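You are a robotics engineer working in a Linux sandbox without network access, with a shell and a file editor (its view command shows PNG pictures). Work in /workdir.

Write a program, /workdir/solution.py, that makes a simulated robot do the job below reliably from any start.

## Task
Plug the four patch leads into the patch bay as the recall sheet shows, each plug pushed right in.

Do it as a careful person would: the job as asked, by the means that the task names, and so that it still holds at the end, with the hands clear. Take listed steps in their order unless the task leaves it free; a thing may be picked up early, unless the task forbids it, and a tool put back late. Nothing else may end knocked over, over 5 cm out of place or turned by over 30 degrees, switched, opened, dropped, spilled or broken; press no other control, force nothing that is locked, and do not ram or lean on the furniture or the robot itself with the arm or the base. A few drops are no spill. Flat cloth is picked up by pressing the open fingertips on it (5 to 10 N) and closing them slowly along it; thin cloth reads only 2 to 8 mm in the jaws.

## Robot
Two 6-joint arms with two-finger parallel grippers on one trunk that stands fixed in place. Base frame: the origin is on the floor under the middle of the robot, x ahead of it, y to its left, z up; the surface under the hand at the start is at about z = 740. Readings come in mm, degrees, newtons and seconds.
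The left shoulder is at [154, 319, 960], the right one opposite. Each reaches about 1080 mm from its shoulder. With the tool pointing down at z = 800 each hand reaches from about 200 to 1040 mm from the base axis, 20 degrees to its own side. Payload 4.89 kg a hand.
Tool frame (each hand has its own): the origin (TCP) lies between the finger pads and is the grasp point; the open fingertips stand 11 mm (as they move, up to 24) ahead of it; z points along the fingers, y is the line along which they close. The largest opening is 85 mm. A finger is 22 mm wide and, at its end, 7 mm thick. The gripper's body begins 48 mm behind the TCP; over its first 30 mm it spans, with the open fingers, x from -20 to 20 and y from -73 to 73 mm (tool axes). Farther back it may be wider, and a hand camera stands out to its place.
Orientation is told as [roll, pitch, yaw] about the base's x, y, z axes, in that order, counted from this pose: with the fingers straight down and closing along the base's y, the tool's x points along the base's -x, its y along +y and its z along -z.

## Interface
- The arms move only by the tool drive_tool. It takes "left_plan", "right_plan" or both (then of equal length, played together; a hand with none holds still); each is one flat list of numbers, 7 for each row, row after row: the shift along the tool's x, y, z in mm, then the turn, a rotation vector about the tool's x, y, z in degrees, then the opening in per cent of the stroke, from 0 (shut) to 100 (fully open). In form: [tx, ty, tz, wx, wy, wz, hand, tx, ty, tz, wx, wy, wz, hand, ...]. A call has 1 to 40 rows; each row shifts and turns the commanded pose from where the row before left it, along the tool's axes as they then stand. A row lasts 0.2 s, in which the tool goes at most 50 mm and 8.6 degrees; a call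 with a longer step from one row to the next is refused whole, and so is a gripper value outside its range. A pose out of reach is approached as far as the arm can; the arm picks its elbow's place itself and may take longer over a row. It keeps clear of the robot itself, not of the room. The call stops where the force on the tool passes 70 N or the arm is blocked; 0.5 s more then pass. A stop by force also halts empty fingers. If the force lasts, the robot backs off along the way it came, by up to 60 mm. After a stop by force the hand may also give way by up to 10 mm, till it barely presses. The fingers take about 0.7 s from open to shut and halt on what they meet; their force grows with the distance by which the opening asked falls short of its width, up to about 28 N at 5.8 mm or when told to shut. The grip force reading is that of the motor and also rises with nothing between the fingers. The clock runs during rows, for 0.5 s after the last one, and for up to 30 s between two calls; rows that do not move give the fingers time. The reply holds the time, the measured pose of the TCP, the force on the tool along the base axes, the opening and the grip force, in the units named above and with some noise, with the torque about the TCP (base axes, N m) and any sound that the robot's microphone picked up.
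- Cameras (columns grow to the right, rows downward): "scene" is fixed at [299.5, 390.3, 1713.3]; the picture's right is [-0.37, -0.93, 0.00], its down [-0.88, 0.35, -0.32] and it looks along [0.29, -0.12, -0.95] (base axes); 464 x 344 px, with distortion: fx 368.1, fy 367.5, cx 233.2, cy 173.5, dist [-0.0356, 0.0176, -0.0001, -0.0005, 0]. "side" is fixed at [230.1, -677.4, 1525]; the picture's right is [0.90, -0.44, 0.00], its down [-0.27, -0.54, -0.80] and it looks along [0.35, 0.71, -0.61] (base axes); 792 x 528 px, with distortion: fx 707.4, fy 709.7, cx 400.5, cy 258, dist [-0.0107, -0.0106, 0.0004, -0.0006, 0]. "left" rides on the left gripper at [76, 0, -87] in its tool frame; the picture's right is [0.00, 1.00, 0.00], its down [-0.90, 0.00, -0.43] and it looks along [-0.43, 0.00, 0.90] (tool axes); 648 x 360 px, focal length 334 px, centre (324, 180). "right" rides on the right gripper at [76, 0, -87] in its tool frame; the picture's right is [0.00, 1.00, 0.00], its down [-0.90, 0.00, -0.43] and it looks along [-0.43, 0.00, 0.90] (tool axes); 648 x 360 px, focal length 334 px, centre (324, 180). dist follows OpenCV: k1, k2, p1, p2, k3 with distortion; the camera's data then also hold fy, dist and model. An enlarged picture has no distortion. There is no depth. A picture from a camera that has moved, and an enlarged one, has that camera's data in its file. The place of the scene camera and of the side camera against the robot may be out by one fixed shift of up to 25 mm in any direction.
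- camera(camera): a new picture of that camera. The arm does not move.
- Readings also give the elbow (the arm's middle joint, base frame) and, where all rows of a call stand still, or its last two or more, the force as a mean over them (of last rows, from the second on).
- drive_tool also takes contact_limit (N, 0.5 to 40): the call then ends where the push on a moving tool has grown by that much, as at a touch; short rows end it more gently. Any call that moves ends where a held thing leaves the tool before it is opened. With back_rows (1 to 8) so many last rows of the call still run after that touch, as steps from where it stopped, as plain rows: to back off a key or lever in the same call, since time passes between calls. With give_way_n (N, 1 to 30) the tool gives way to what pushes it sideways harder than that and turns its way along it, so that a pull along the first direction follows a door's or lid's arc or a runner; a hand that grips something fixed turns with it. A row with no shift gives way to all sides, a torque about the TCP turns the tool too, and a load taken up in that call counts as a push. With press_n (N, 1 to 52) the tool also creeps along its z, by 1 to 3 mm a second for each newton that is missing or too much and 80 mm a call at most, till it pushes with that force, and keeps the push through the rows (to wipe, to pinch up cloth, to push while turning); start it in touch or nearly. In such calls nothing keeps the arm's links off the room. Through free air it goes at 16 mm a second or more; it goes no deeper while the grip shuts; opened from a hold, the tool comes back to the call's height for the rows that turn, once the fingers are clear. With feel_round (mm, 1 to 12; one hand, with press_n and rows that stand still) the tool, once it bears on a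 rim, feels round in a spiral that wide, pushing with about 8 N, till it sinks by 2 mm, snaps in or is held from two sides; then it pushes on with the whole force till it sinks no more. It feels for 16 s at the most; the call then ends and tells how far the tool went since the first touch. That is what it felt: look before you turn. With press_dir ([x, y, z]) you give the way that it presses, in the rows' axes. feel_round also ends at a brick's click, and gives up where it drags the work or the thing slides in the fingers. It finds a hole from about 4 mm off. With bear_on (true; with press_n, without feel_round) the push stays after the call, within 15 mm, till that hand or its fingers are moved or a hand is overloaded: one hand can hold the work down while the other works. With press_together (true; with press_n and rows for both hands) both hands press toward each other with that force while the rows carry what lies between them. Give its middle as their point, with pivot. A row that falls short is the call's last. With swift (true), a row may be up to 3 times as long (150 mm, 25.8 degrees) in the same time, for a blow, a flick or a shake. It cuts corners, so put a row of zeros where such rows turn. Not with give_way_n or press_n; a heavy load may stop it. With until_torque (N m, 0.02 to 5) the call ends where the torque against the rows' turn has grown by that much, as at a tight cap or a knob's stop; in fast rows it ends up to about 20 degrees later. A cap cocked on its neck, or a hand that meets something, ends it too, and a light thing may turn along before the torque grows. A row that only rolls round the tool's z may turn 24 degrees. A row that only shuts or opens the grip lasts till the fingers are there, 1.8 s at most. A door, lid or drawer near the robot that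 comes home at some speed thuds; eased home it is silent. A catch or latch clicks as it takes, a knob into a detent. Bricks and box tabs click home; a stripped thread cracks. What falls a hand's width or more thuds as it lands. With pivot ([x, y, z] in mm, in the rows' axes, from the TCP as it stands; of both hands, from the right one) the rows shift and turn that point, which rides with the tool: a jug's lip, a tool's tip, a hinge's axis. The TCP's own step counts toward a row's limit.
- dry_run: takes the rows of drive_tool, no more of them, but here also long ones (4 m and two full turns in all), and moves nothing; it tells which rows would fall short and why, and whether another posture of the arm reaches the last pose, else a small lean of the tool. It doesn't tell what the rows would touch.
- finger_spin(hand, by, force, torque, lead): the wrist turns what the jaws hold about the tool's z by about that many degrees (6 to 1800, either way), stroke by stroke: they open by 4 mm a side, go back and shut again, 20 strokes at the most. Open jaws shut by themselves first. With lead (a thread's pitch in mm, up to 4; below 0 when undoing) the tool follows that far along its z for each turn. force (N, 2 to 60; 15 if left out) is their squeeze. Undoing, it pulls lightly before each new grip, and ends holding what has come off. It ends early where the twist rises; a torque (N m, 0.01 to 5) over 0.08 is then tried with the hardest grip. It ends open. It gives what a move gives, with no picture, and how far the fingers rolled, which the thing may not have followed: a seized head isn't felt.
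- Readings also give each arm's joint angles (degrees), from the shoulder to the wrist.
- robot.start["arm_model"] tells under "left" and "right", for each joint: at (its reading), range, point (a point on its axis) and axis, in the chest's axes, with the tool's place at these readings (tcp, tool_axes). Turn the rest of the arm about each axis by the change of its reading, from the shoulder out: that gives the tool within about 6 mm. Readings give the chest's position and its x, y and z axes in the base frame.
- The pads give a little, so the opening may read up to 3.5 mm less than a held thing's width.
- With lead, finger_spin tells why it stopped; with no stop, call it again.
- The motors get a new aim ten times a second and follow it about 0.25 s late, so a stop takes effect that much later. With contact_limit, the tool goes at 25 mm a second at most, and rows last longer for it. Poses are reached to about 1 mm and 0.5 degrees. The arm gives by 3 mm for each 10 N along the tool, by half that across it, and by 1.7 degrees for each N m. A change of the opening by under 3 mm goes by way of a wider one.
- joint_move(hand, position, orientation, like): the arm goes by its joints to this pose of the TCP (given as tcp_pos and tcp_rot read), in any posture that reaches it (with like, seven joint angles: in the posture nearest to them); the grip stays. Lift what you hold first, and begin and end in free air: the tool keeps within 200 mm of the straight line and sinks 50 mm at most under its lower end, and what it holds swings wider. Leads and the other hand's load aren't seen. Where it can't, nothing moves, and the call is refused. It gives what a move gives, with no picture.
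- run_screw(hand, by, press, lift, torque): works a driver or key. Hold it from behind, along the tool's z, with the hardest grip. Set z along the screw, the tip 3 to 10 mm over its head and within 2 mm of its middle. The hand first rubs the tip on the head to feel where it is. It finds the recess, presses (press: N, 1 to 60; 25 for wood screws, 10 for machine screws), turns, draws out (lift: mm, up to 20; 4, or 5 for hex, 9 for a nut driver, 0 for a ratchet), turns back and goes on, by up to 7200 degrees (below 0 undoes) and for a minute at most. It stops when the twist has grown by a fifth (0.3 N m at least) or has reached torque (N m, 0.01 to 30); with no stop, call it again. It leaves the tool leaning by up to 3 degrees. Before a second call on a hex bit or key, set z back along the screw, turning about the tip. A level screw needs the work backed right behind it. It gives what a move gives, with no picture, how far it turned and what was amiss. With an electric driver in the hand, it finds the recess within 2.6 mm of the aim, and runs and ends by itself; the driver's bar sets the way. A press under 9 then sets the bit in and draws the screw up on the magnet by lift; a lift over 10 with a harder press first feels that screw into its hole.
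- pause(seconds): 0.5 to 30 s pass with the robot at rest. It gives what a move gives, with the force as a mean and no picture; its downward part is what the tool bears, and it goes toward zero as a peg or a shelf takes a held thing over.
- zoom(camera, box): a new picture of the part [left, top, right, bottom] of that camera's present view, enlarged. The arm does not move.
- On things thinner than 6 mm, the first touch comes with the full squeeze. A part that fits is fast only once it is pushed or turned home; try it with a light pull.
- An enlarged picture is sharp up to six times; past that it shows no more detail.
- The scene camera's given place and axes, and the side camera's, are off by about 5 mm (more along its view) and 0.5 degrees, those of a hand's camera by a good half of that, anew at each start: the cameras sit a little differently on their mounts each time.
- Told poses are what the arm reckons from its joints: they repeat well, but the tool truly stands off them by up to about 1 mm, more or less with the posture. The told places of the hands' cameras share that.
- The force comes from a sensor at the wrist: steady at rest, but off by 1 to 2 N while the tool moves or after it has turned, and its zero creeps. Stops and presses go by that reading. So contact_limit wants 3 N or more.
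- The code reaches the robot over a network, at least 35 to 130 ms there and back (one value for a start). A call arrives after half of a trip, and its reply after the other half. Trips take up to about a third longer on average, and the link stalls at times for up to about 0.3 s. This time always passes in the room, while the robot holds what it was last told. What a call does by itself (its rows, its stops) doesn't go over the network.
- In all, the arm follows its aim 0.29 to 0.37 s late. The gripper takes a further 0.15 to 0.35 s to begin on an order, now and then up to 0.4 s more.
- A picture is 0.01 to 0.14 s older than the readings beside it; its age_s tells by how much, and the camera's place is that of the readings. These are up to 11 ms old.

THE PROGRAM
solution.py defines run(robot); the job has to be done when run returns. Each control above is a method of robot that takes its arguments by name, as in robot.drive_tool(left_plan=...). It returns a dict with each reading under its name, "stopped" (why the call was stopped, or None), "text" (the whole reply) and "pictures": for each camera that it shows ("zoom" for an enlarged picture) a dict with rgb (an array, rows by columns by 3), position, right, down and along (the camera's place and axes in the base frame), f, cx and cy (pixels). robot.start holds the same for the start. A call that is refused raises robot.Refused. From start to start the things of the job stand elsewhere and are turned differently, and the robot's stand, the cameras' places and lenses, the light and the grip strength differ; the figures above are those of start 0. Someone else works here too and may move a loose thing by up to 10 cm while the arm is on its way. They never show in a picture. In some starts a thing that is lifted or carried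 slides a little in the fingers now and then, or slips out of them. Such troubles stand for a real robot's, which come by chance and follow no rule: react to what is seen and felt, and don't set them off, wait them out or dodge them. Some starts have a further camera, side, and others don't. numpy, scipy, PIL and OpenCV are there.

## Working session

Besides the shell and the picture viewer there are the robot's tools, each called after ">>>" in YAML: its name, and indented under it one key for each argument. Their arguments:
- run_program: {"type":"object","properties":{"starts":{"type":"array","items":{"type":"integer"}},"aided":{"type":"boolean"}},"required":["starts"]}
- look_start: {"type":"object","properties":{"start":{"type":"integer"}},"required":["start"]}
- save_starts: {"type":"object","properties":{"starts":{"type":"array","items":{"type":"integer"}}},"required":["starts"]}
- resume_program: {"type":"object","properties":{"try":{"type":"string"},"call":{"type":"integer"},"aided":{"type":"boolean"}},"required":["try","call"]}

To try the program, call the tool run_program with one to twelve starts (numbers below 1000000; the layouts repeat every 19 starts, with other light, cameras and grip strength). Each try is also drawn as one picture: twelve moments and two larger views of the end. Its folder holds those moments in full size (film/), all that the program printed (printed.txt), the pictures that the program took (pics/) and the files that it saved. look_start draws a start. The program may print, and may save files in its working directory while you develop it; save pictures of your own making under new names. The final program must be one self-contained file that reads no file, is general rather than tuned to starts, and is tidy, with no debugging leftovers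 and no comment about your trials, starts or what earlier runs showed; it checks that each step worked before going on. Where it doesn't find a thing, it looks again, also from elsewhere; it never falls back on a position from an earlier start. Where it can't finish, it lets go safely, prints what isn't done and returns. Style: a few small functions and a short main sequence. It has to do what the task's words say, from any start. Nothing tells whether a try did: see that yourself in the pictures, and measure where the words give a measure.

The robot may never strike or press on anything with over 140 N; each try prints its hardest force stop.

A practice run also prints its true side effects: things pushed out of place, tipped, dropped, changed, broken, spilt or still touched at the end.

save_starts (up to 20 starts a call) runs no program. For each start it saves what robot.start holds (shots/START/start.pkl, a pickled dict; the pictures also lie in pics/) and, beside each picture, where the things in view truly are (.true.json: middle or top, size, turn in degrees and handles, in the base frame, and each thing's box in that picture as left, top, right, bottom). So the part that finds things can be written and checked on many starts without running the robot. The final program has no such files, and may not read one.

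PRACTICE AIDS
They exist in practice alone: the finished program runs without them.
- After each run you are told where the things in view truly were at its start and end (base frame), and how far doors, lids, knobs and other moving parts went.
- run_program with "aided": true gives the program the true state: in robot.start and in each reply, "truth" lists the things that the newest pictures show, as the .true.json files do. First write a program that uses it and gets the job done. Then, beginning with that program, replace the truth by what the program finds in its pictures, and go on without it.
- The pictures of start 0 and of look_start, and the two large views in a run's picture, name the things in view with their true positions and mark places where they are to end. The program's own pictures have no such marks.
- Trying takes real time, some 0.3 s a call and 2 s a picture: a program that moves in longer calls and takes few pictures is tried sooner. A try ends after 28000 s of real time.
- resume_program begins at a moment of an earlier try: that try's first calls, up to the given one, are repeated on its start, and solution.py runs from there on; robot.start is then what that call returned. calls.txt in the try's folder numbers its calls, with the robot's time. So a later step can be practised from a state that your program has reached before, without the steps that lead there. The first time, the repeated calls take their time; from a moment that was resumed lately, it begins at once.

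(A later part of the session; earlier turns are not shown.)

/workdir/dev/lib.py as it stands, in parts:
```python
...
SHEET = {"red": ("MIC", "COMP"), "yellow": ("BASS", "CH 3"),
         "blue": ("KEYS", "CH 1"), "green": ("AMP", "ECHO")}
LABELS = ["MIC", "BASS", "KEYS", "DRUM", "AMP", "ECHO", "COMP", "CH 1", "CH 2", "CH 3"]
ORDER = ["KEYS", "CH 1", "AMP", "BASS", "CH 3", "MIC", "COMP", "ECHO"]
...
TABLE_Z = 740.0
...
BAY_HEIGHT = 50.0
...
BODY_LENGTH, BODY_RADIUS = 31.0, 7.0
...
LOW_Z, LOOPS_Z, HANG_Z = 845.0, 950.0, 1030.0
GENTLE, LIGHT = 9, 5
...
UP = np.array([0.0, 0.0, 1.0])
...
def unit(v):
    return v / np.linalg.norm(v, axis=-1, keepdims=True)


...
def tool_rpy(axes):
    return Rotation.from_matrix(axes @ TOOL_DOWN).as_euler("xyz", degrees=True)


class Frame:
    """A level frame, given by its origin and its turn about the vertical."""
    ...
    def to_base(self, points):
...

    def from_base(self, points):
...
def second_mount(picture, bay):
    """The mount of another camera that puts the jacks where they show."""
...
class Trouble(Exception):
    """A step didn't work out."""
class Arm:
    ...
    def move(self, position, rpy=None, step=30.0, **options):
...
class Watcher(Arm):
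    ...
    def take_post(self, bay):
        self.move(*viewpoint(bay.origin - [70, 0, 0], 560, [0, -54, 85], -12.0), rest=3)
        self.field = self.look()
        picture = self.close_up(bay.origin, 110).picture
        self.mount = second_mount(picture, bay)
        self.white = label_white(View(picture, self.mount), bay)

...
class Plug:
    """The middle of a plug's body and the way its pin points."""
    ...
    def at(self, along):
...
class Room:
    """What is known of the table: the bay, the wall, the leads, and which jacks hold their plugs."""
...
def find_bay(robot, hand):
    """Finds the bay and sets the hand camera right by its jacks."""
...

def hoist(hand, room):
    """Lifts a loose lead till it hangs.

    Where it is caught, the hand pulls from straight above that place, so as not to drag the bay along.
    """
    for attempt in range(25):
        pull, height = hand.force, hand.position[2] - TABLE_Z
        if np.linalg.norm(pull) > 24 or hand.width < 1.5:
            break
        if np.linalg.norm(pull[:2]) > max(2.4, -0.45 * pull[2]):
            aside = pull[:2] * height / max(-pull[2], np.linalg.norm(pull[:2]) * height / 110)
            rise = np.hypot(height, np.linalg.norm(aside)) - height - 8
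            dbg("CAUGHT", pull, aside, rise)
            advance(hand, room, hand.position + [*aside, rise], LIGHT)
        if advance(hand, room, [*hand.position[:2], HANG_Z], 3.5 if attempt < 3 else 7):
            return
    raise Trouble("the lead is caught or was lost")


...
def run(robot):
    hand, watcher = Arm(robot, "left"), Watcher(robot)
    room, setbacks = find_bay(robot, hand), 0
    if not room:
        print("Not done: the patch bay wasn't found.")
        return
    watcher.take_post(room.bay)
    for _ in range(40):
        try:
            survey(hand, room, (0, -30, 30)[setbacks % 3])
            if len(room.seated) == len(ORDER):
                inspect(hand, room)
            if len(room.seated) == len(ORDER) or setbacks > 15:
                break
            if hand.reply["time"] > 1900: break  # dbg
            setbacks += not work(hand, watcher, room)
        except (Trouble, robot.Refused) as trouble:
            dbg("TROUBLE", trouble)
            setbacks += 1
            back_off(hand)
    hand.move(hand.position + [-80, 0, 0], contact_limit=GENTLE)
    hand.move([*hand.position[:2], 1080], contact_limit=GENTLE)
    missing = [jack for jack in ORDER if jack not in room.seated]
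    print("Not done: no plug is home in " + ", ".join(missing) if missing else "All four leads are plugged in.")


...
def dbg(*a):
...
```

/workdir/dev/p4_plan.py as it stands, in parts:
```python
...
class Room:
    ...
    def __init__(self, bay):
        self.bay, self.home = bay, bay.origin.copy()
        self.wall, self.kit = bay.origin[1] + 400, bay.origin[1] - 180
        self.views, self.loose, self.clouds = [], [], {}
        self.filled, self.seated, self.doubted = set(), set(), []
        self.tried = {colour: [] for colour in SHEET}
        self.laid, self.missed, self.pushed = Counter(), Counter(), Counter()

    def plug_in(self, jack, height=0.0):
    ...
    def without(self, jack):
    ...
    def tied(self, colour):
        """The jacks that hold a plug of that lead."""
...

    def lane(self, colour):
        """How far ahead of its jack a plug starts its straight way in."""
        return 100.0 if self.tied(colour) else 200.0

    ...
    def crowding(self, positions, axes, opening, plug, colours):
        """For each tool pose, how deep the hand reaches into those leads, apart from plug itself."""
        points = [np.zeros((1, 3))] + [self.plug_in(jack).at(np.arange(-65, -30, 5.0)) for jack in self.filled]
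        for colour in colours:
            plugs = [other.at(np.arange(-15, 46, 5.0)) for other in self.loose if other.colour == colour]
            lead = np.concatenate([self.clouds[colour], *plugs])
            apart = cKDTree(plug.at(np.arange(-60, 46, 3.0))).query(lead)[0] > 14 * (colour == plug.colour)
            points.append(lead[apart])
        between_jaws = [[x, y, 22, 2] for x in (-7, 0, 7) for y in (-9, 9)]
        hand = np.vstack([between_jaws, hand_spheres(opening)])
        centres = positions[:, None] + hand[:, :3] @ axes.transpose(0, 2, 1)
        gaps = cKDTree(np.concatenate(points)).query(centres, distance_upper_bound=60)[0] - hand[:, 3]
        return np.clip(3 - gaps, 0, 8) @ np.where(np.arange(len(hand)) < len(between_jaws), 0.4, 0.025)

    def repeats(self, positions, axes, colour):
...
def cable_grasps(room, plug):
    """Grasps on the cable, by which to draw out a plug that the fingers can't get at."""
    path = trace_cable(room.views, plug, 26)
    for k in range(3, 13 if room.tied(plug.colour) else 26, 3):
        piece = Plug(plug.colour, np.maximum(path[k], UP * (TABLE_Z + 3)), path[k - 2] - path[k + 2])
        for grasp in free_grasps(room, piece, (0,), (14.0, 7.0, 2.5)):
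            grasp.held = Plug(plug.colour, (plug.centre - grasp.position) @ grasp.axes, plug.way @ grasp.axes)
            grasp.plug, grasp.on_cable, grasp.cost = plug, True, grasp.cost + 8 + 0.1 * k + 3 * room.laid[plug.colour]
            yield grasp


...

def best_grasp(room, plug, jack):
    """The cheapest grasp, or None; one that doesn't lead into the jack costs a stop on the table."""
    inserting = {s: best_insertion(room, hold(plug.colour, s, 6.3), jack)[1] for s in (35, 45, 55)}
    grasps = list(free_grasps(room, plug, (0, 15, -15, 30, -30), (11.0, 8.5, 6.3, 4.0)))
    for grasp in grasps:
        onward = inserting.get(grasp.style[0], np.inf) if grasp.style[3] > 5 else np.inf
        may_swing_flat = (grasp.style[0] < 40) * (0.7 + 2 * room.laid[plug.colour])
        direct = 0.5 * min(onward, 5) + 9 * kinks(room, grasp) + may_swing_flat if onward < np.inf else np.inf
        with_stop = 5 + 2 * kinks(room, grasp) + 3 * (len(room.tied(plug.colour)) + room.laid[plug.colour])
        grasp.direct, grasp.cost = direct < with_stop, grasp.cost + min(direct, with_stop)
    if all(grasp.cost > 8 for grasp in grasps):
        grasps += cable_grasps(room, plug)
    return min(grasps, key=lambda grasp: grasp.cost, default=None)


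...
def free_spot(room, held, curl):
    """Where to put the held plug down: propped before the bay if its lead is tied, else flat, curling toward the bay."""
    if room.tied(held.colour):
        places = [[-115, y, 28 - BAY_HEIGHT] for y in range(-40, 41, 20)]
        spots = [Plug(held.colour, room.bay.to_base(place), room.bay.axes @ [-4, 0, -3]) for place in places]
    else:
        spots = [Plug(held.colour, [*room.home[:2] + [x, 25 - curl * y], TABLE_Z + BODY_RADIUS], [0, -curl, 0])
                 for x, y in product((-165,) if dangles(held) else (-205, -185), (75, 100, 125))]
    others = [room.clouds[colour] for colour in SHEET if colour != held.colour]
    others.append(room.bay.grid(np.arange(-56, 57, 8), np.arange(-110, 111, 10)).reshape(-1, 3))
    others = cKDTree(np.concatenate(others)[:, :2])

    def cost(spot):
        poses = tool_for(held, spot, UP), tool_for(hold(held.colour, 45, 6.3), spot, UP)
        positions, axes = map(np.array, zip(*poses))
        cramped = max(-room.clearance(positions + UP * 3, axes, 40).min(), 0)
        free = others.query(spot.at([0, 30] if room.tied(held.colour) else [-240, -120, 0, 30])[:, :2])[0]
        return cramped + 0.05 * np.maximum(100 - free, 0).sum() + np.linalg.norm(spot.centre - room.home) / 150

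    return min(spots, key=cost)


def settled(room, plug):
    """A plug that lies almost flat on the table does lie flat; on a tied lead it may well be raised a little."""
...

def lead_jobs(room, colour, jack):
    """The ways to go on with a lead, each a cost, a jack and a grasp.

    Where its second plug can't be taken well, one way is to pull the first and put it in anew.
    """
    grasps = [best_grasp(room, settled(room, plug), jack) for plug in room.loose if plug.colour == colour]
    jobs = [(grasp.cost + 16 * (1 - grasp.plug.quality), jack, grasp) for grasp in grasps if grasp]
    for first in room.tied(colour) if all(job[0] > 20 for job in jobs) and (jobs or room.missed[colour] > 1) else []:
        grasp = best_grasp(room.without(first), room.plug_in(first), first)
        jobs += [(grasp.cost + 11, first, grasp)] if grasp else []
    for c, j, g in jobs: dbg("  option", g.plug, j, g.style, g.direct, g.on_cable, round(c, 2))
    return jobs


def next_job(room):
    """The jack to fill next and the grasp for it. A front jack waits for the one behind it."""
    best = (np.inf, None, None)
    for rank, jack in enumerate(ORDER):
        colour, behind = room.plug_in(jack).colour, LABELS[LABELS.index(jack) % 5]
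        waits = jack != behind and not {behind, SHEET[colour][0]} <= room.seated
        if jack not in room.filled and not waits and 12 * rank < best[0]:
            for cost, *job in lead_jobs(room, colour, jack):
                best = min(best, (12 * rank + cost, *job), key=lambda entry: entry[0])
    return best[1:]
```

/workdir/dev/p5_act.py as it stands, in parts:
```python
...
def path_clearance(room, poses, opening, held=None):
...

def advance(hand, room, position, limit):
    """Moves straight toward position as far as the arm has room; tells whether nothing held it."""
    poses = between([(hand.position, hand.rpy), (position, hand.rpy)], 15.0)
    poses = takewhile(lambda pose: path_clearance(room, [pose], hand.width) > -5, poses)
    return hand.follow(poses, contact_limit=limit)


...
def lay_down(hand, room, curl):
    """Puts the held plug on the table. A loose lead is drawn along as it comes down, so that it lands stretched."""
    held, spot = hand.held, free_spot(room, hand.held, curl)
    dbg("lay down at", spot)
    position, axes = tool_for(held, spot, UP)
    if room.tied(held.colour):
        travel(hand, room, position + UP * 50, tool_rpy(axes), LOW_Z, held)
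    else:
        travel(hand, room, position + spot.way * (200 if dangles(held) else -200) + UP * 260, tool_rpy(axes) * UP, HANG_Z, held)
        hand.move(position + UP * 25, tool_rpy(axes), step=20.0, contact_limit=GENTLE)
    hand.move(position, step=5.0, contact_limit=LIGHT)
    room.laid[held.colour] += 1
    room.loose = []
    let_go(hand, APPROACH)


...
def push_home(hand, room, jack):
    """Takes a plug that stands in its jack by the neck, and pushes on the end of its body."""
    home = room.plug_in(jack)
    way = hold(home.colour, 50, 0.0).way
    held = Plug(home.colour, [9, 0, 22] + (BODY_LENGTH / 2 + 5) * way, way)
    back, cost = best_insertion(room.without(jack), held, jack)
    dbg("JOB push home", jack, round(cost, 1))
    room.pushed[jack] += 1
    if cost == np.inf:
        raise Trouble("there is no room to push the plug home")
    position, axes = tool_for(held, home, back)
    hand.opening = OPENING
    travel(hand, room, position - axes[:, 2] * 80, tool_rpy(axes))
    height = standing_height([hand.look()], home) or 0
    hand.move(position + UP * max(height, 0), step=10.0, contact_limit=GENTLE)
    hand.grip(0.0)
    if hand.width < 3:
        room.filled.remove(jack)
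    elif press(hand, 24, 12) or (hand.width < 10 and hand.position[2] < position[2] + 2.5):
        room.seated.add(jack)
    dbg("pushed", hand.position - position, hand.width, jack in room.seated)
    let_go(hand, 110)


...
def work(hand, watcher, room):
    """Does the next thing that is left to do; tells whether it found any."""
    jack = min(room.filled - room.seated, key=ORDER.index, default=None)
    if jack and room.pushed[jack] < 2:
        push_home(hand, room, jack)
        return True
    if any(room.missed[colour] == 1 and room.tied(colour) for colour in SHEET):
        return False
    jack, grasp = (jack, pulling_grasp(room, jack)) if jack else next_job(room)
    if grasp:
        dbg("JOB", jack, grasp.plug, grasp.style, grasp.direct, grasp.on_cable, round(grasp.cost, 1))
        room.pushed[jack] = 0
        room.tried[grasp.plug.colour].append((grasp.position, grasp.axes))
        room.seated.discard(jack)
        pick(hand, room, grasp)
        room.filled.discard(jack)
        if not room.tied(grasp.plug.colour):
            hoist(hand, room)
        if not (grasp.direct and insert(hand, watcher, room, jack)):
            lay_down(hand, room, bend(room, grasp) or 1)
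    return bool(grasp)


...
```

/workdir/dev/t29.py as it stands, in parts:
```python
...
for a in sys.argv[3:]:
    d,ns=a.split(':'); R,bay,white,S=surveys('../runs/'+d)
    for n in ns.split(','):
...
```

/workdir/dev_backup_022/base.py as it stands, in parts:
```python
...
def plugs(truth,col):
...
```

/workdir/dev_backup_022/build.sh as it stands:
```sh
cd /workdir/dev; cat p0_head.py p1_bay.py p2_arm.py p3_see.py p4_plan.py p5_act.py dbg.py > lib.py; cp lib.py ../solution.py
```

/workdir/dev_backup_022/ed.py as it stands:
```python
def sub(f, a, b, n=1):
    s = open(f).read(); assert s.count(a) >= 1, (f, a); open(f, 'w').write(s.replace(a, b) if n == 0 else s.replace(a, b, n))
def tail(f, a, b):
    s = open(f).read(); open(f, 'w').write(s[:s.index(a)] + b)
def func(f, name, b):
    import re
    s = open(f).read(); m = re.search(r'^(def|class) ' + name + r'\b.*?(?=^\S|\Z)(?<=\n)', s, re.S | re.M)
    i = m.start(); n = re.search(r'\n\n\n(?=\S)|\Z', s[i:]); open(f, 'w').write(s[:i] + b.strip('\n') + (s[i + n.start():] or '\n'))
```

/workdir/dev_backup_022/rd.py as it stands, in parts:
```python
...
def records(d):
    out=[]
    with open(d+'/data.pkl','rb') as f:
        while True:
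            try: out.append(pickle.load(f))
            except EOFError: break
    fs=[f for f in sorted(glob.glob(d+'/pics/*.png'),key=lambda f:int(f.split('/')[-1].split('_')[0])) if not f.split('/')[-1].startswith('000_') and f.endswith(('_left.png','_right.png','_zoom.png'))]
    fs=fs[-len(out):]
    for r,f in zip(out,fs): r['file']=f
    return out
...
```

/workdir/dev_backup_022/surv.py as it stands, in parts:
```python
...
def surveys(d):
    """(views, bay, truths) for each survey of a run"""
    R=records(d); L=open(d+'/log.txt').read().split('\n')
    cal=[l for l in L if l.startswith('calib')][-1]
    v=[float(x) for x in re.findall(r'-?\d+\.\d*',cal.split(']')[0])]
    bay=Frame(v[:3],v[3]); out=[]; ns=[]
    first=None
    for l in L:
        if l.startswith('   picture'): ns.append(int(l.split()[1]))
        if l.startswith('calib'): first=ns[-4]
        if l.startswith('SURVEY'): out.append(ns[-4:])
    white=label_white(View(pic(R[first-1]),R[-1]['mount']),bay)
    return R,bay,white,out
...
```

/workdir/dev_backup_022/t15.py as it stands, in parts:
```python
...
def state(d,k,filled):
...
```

View /workdir/dev/m.png

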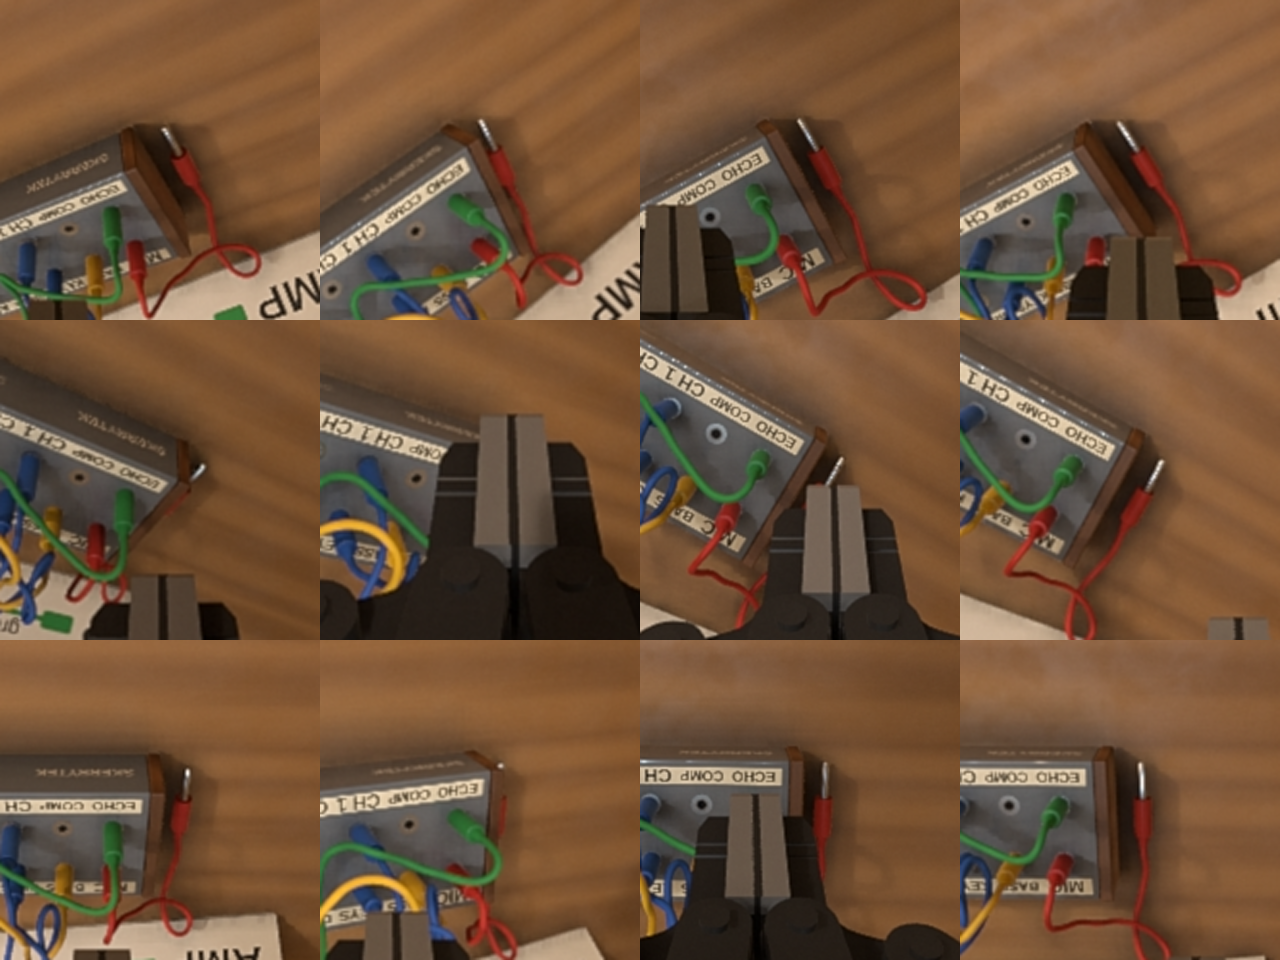

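```bash
cd /workdir/dev && cp -r ../dev ../dev_backup_024 && python3 - <<'E'
from ed import *
# fingers must not land on another plug
sub('p4_plan.py', '''        return np.clip(3 - gaps, 0, 8) @ np.where(np.arange(len(hand)) < len(between_jaws), 0.4, 0.025)
''', '''        bodies = [other.at([-12, -6, 0, 6, 12]) for other in self.loose
                  if other.colour in colours and np.linalg.norm(other.centre - plug.centre) > 10]
        on_plug = BODY_RADIUS + hand[:, 3] - cKDTree(np.concatenate([points[0], *bodies])).query(centres)[0]
        return (np.clip(3 - gaps, 0, 8) @ np.where(np.arange(len(hand)) < len(between_jaws), 0.4, 0.025)
                + np.clip(1.5 * on_plug.max(1), 0, 8))
''')
sub('p4_plan.py', '''        self.laid, self.missed, self.pushed = Counter(), Counter(), Counter()
''', '''        self.laid, self.missed, self.pushed, self.fished = Counter(), Counter(), Counter(), Counter()
''')
sub('p4_plan.py', '''    def lane(self, colour):''', '''    def strays(self):
        """The first jacks of the leads that lie on the panel unplugged, where they would get under other plugs."""
        on_panel = lambda points: (abs(self.bay.from_base(points)) < [40, 90, 8]).all(1).sum() > 25
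        return [SHEET[plug.colour][0] for plug in self.loose
                if not self.tied(plug.colour) and on_panel(self.clouds[plug.colour])]

    def lane(self, colour):''')
sub('p4_plan.py', '''grasp.cost + 8 + 0.1 * k + 3 * room.laid[plug.colour]''', '''grasp.cost + 8 + 0.1 * k + 4 * room.fished[plug.colour]''')
sub('p4_plan.py', '''def best_grasp(room, plug, jack):
    """The cheapest grasp, or None; one that doesn't lead into the jack costs a stop on the table."""
''', '''def best_grasp(room, plug, jack, side=np.zeros(3)):
    """The cheapest grasp, if possible from that side, or None. One that doesn't lead into the jack costs a stop."""
''')
sub('p4_plan.py', '''grasp.cost + min(direct, with_stop)
    if all(grasp.cost > 8 for grasp in grasps):''', '''grasp.cost + min(direct, with_stop) - side @ grasp.back
    if plug in room.loose + [None] or not side.any() and all(grasp.cost > 8 for grasp in grasps):'''.replace("plug in room.loose + [None] or ", ""))
func('p4_plan.py', 'lead_jobs', '''
def lead_jobs(room, colour, jack):
    """The ways to go on with a lead, each a cost, a jack and a grasp.

    Where its second plug can't be taken well, one way is to pull the first and put it in anew.
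    It is then taken from the side where the lead lies, which turns the lead to the front.
    """
    grasps = [best_grasp(room, settled(room, plug), jack) for plug in room.loose if plug.colour == colour]
    jobs = [(grasp.cost + 16 * (1 - grasp.plug.quality), jack, grasp) for grasp in grasps if grasp]
    for first in room.tied(colour) if all(job[0] > 16 for job in jobs) and room.missed[colour] != 1 else []:
        plug = room.plug_in(first)
        side = unit((np.vstack([room.clouds[colour], room.home]) - plug.centre).sum(0) * [1, 1, 0])
        grasp = best_grasp(room.without(first), plug, first, 3 * side)
        jobs += [(grasp.cost + 12, first, grasp)] if grasp else []
    for c, j, g in jobs: dbg("  option", g.plug, j, g.style, g.direct, g.on_cable, round(c, 2))
    return jobs
''')
func('p4_plan.py', 'next_job', '''
def next_job(room):
    """The jack to fill next and the grasp for it. A front jack waits for all before it, as its plug bars the way."""
    best, queue = (np.inf, None, None), [jack for jack in dict.fromkeys(room.strays() + ORDER) if jack not in room.filled]
    for rank, jack in enumerate(queue):
        if 14 * rank < best[0] and (rank == 0 or jack in LABELS[:5]):
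            for cost, *job in lead_jobs(room, room.plug_in(jack).colour, jack):
                best = min(best, (14 * rank + cost, *job), key=lambda entry: entry[0])
    return best[1:]
''')
sub('p4_plan.py', '''        places = [[-115, y, 28 - BAY_HEIGHT] for y in range(-40, 41, 20)]
        spots = [Plug(held.colour, room.bay.to_base(place), room.bay.axes @ [-4, 0, -3]) for place in places]
''', '''        spots = [Plug(held.colour, room.bay.to_base([x, y, z - BAY_HEIGHT]), room.bay.axes @ [-4, 0, dip])
                 for x, z, dip in ((-115, 28, -3), (-135, 9, 0)) for y in range(-40, 41, 20)]
''')
sub('p5_act.py', '''    hand.move(position, step=5.0, contact_limit=LIGHT)
    room.laid''', '''    advance(hand, room, position, LIGHT, step=5.0)
    room.laid''')
sub('p5_act.py', '''def advance(hand, room, position, limit):''', '''def advance(hand, room, position, limit, step=15.0):''')
sub('p5_act.py', '''(position, hand.rpy)], 15.0)
    poses = takewhile(lambda pose: path_clearance(room, [pose], hand.width) > -5, poses)''', '''(position, hand.rpy)], step)
    poses = takewhile(lambda pose: path_clearance(room, [pose], hand.width) > -6, poses)''')
sub('p5_act.py', '''hand.position[2] < position[2] + 2.5''', '''hand.position[2] < position[2] + 1.3''')
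sub('p5_act.py', '''    jack = min(room.filled - room.seated, key=ORDER.index, default=None)
''', '''    jack = None if room.strays() else min(room.filled - room.seated, key=ORDER.index, default=None)
''')
sub('p5_act.py', '''        room.pushed[jack] = 0
''', '''        room.pushed[jack] = 0
        room.fished[grasp.plug.colour] = (room.fished[grasp.plug.colour] + grasp.on_cable) * (jack not in room.filled)
''')
E
sh build.sh && cat > t30.py <<'E'
from t15 import *
for a in sys.argv[1:]:
    d,k=a.split(':'); room=state(d,int(k),None); t0=time.time()
    print('strays',room.strays(),{c:int((abs(room.bay.from_base(room.clouds[c]))<[40,90,8]).all(1).sum()) for c in SHEET})
    jack,g=next_job(room); print('->',jack,g and (g.position,tool_rpy(g.axes),g.style),round(time.time()-t0,1))
    if 'CH 3' in room.filled:
        g=best_grasp(room.without('AMP'),room.plug_in('AMP'),'AMP',np.array([-3.,0,0])); print('AMP repull',g and (g.style,g.direct,round(g.cost,1)))
E
python3 t30.py 024_start26:1 024_start26:13 024_start35:1 024_start24:11 023_start14:12 023_start0:8 024_start37:10 2>&1 | grep -v '^bay\|^standing\|^pair' | cut -c1-200
```

```text
['KEYS'] [<red [776.7 237.6 761. ] [-90. -11. -41.] q0.98>, <red [783.3 254.6 758.4] [-81.  47. -36.] q0.97>, <yellow [871.5 508.3 749.1] [-93. -33. -14.] q0.88>, <yellow [889.5 464.5 748.8] [-93. -33
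strays ['MIC', 'MIC'] {'red': 93, 'yellow': 0, 'blue': 136, 'green': 0}
  option <red [776.7 237.6 761. ] [-90. -11. -41.] q0.98> MIC (-30, 0, -8, 14.0) False True 7.57
  option <red [783.3 254.6 758.4] [-81.  47. -36.] q0.97> MIC (45, 0, -25, 14.0) False True 7.64
-> MIC (array([809.1, 239.3, 786.8]), array([ 10.9, -44.7, -22.8]), (-30, 0, -8, 14.0)) 5.3
['KEYS', 'CH 1', 'AMP', 'BASS', 'CH 3', 'MIC'] [<red [912.2 345.4 748.4] [-100.    0.    9.] q0.96>, <green [819.1 125.5 769.1] [-68. -44. -59.] q0.98>] 3.0
strays [] {'red': 52, 'yellow': 90, 'blue': 102, 'green': 73}
  option <red [928.8 288.7 805.5] [  -0.   -0. -100.] q1.00> MIC (45, 0, 8, 11.0) True False 11.39
-> MIC (array([915.2, 290.6, 820.7]), array([  0., -45.,  -8.]), (45, 0, 8, 11.0)) 2.8
AMP repull ((45, 0, 0, 11.0), np.False_, np.float64(2.3))
['KEYS'] [<red [576.9 388.2 746.5] [-97.  25.   1.] q0.99>, <red [589.6 434.4 746.2] [-97.  26.  -1.] q0.98>, <yellow [635.6 490.8 747.7] [-97. -20. -11.] q0.96>, <yellow [624.5 537.2 747.8] [-98. -19
strays [] {'red': 0, 'yellow': 0, 'blue': 76, 'green': 0}
  option <blue [790.4 241.6 804.5] [  -0.   -0. -100.] q1.00> KEYS (55, 0, 0, 11.0) True False 8.58
-> KEYS (array([778.6, 241.6, 819.8]), array([  0., -35.,   0.]), (55, 0, 0, 11.0)) 1.9
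BAY MOVED [743.6 168.2 793.6] -3.1 -> [696.  126.6 790. ] 32.160398022598805
['KEYS', 'CH 1', 'AMP', 'BASS', 'CH 3', 'MIC'] [<red [616.2 113.6 747.3] [ 81. -59.   5.] q0.97>, <green [659.1  46.2 768.4] [-22. -78. -59.] q0.98>] 2.1
strays [] {'red': 22, 'yellow': 36, 'blue': 2, 'green': 0}
  option <red [616.2 113.6 747. ] [ 81. -59.   0.] q0.97> COMP (45, 0, -8, 14.0) False True 7.62
-> COMP (array([574.8, 145.2, 783.6]), array([ -6.1, -35.4,  11.5]), (45, 0, -8, 14.0)) 1.2
AMP repull ((55, 15, -25, 6.3), np.True_, np.float64(6.6))
['KEYS'] [<red [693.1 321.9 746.4] [-100.   -3.    8.] q0.96>, <red [694.5 274.3 746.4] [-100.   -7.    7.] q0.87>, <yellow [626.1  42.2 746.8] [   7. -100.    2.] q1.00>, <yellow [733.2 319.7 754.2] 
strays [] {'red': 0, 'yellow': 0, 'blue': 119, 'green': 0}
  option <blue [815.7 105.2 806.1] [-93. -15. -34.] q0.98> CH 1 (35, 30, -25, 11.0) True False 10.14
-> CH 1 (array([823.4, 104. , 825.3]), array([ 9.9,  4.7, 47. ]), (35, 30, -25, 11.0)) 2.3
['KEYS', 'CH 1', 'AMP', 'BASS', 'CH 3', 'MIC', 'COMP'] [<green [631.5 167.9 768.8] [-69. -43. -59.] q1.00>] 2.4
strays [] {'red': 67, 'yellow': 46, 'blue': 4, 'green': 29}
  option <green [631.5 167.9 768.8] [-69. -43. -59.] q1.00> ECHO (45, 0, 8, 11.0) True False -0.05
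-> ECHO (array([634.2, 171.9, 788.7]), array([-6.6,  8.9, 26.4]), (45, 0, 8, 11.0)) 1.5
AMP repull ((55, 0, -8, 11.0), np.True_, np.float64(-0.9))
['KEYS', 'CH 1', 'AMP', 'BASS', 'CH 3', 'MIC', 'COMP'] [<green [801.4  62.6 768.6] [-75. -31. -59.] q1.00>] 2.6
strays [] {'red': 131, 'yellow': 122, 'blue': 33, 'green': 72}
  option <green [801.4  62.6 768.6] [-75. -31. -59.] q1.00> ECHO (35, 0, 8, 11.0) True False 0.92
-> ECHO (array([803.6,  65.7, 789.3]), array([-6.5, -1.4, 17.7]), (35, 0, 8, 11.0)) 1.7
AMP repull ((45, 0, 0, 11.0), np.False_, np.float64(4.1))
```

```bash
cd /workdir/dev && python3 - <<'E'
from ed import *
sub('p4_plan.py', '''def best_grasp(room, plug, jack, side=np.zeros(3)):
    """The cheapest grasp, if possible from that side, or None. One that doesn't lead into the jack costs a stop."""
''', '''def best_grasp(room, plug, jack, side=None):
    """The cheapest grasp, or None; one that doesn't lead into the jack costs a stop on the table.

    Where the lead runs off to a given side, that should be beside the hand.
    """
''')
sub('p4_plan.py', ''' - side @ grasp.back
    if not side.any() and all(''', '''
        grasp.cost += 0 if side is None else 4 * abs(side @ grasp.back - 0.3)
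    if side is None and all(''')
sub('p4_plan.py', '''    It is then taken from the side where the lead lies, which turns the lead to the front.
''', '')
sub('p4_plan.py', '''        side = unit((np.vstack([room.clouds[colour], room.home]) - plug.centre).sum(0) * [1, 1, 0])
        grasp = best_grasp(room.without(first), plug, first, 3 * side)
        jobs += [(grasp.cost + 12, first, grasp)] if grasp else []
''', '''        cable = room.clouds[colour] - plug.centre
        side = cable[np.linalg.norm(cable, axis=1) < 70].sum(0) * [1, 1, 0]
        grasp = best_grasp(room.without(first), plug, first, side / max(np.linalg.norm(side), 1))
        jobs += [(grasp.cost + 10, first, grasp)] if grasp else []
''')
func('p5_act.py', 'hoist', '''
def hoist(hand, room):
    """Lifts a loose lead till it hangs. One that is caught is drawn straight up the bay's front, so as not to drag it."""
    slack = lambda: np.linalg.norm(hand.force) < 2.5
    for _ in range(4):
        if slack() and advance(hand, room, [*hand.position[:2], HANG_Z], 3.5) and slack():
            return
    dbg("CAUGHT", hand.force)
    edge = room.bay.to_base([-70, np.clip(room.bay.from_base(hand.position)[1], -55, 55), -BAY_HEIGHT])
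    height = min(np.linalg.norm(hand.position - edge) - 25, HANG_Z - TABLE_Z)
    hand.move(edge + UP * height, [0, 0, hand.rpy[2]], step=20.0, contact_limit=GENTLE)
    for _ in range(12):
        if np.linalg.norm(hand.force) > 20 or advance(hand, room, edge + UP * 400, GENTLE):
            break
    if not slack() or hand.width < 1.5:
        raise Trouble("the lead is caught or was lost")
''')
E
sh build.sh; cat > resume.py <<'E'
# resume.py RUN survey_index [rounds]: writes ../solution.py that goes on from that survey; prints the call number
import sys,re,os
from surv import *
d,k=sys.argv[1],int(sys.argv[2]); rounds=int(sys.argv[3]) if len(sys.argv)>3 else 40
R,bay,white,S=surveys('../runs/'+d); L=open('../runs/'+d+'/log.txt').read().split('\n')
i=[n for n,l in enumerate(L) if l.startswith('SURVEY')][k]; line=L[i]
first=L.index('   picture %d'%S[k][0]); j=max(n for n in range(first) if L[n].startswith('travel'))
t=float([l for l in L[:j] if l.startswith('   . ')][-1].split()[1])
calls=[l.split() for l in open('../runs/'+d+'/calls.txt')]
call=max(int(c[0]) for c in calls if float(c[1])<=t+0.06)
now=bay
for l in L[:i]:
    if l.startswith('BAY MOVED'):
        v=[float(x) for x in re.findall(r'-?\d+\.\d*',l.split('->')[1])]; now=Frame(v[:3],v[3])
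lists=re.findall(r'\[.*?\]',line)
src=open('lib.py').read()
src=src.replace('room, setbacks = find_bay(robot, hand), 0', f'''room, setbacks = Room(Frame({bay.origin.tolist()}, {bay.yaw})), 0
    room.bay = Frame({now.origin.tolist()}, {now.yaw}); room.wall, room.kit = {line.split()[2]}, {line.split()[4]}; room.views = [1]
    room.seated = set({lists[0]}); room.filled = room.seated | set({lists[1]})
    hand.mount, hand.white = np.array({R[S[k][0]-1]['mount'].tolist()}), np.array({np.asarray(white).tolist()})
    dbg("calib", np.round([*room.home, {bay.yaw}, *hand.mount], 2))''')
W=[r for r in R if r['file'].endswith('zoom.png')]
if len(W)>1:
    src=src.replace('self.mount = second_mount(picture, bay)', f'self.mount = np.array({W[1]["mount"].tolist()})')
src=src.replace('watcher.take_post(room.bay)', f'watcher.take_post(Frame(room.home, {bay.yaw}))')
src=src.replace('for _ in range(40):\n        try', f'for _ in range({rounds}):\n        try')
open('../solution.py','w').write(src); print('call',call,'time',t,line[:120])
E
python3 resume.py 024_start24 6 8; python3 t30.py 024_start26:13 024_start35:1 023_start14:9 2>&1 | grep option | cut -c1-200
```

```text
call 191 time 543.8 SURVEY wall 579 kit -22 ['AMP', 'BASS', 'CH 1', 'CH 3', 'KEYS'] [] r98 r98 g100 missing 0
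  option <red [928.8 288.7 805.5] [  -0.   -0. -100.] q1.00> MIC (55, 0, 45, 11.0) True False 11.89
  option <blue [790.4 241.6 804.5] [  -0.   -0. -100.] q1.00> KEYS (55, 0, -25, 11.0) True False 11.08
  option <blue [856.  162.2 803.8] [ 44.  -7. -89.] q0.75> CH 1 (55, 15, -70, 6.3) True False 9.15
```

```bash
cd /workdir; ls; ls dev runs; wc -l dev/p*.py dev/dbg.py solution.py; cat dev/build.sh; cat dev/resume.py
```

```text
dev
dev_backup_009
dev_backup_011
dev_backup_013
dev_backup_018
dev_backup_022
dev_backup_024
pics
runs
shots
solution.py
start0
dev:
base.py
build.sh
data5.py
dbg.py
det.py
e1.py
e2.py
e3.py
e4.py
ed.py
exp1.py
exp2.py
geo1.py
geo2.py
lg.sh
lib.py
log.txt
m.png
m1.png
mont.py
p0_head.py
p1_bay.py
p2_arm.py
p3_see.py
p4_plan.py
p5_act.py
rd.py
resume.py
scenes0.png
scenes1.png
sum.sh
surv.py
sv.py
sv2.py
t1.py
t10.py
t11.py
t12.py
t13.py
t14.py
t15.py
t16.py
t17.py
t18.py
t19.py
t2.py
t20.py
t21.py
t22.py
t23.py
t24.py
t25.py
t26.py
t27.py
t28.py
t29.py
t3.py
t30.py
t4.py
t5.py
t6.py
t7.py
t8.py
t9.py
util.py

runs:
002_start0
003_start0
004_start0
005_start0
005_start1
005_start11
005_start14
005_start16
005_start18
005_start2
005_start3
005_start5
005_start6
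005_start7
005_start9
006_start0
007_start1
008_start1
009_start13
009_start2
009_start9
010_start0
010_start1
010_start13
011_start0
011_start1
012_start0
012_start13
013_start0
013_start6
014_start0
014_start6
015_start11
015_start14
015_start5
015_start7
016_start14
016_start16
016_start6
016_start7
017_start14
017_start16
017_start6
017_start7
018_start14
018_start16
018_start18
018_start3
019_start1
020_start1
020_start2
020_start4
020_start8
020_start9
021_start10
021_start12
021_start13
021_start15
021_start17
022_start14
022_start18
022_start5
022_start6
022_start7
023_start0
023_start11
023_start14
023_start3
023_start5
024_start24
024_start26
024_start33
024_start35
024_start37
024_start52
    96 dev/p0_head.py
    96 dev/p1_bay.py
   149 dev/p2_arm.py
   248 dev/p3_see.py
   266 dev/p4_plan.py
   366 dev/p5_act.py
    54 dev/dbg.py
  1279 solution.py
  2554 total
cd /workdir/dev; cat p0_head.py p1_bay.py p2_arm.py p3_see.py p4_plan.py p5_act.py dbg.py > lib.py; cp lib.py ../solution.py
# resume.py RUN survey_index [rounds]: writes ../solution.py that goes on from that survey; prints the call number
import sys,re,os
from surv import *
d,k=sys.argv[1],int(sys.argv[2]); rounds=int(sys.argv[3]) if len(sys.argv)>3 else 40
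R,bay,white,S=surveys('../runs/'+d); L=open('../runs/'+d+'/log.txt').read().split('\n')
i=[n for n,l in enumerate(L) if l.startswith('SURVEY')][k]; line=L[i]
first=L.index('   picture %d'%S[k][0]); j=max(n for n in range(first) if L[n].startswith('travel'))
t=float([l for l in L[:j] if l.startswith('   . ')][-1].split()[1])
calls=[l.split() for l in open('../runs/'+d+'/calls.txt')]
call=max(int(c[0]) for c in calls if float(c[1])<=t+0.06)
now=bay
for l in L[:i]:
    if l.startswith('BAY MOVED'):
        v=[float(x) for x in re.findall(r'-?\d+\.\d*',l.split('->')[1])]; now=Frame(v[:3],v[3])
lists=re.findall(r'\[.*?\]',line)
src=open('lib.py').read()
src=src.replace('room, setbacks = find_bay(robot, hand), 0', f'''room, setbacks = Room(Frame({bay.origin.tolist()}, {bay.yaw})), 0
    room.bay = Frame({now.origin.tolist()}, {now.yaw}); room.wall, room.kit = {line.split()[2]}, {line.split()[4]}; room.views = [1]
    room.seated = set({lists[0]}); room.filled = room.seated | set({lists[1]})
    hand.mount, hand.white = np.array({R[S[k][0]-1]['mount'].tolist()}), np.array({np.asarray(white).tolist()})
    dbg("calib", np.round([*room.home, {bay.yaw}, *hand.mount], 2))''')
W=[r for r in R if r['file'].endswith('zoom.png')]
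if len(W)>1:
    src=src.replace('self.mount = second_mount(picture, bay)', f'self.mount = np.array({W[1]["mount"].tolist()})')
src=src.replace('watcher.take_post(room.bay)', f'watcher.take_post(Frame(room.home, {bay.yaw}))')
src=src.replace('for _ in range(40):\n        try', f'for _ in range({rounds}):\n        try')
open('../solution.py','w').write(src); print('call',call,'time',t,line[:120])
```

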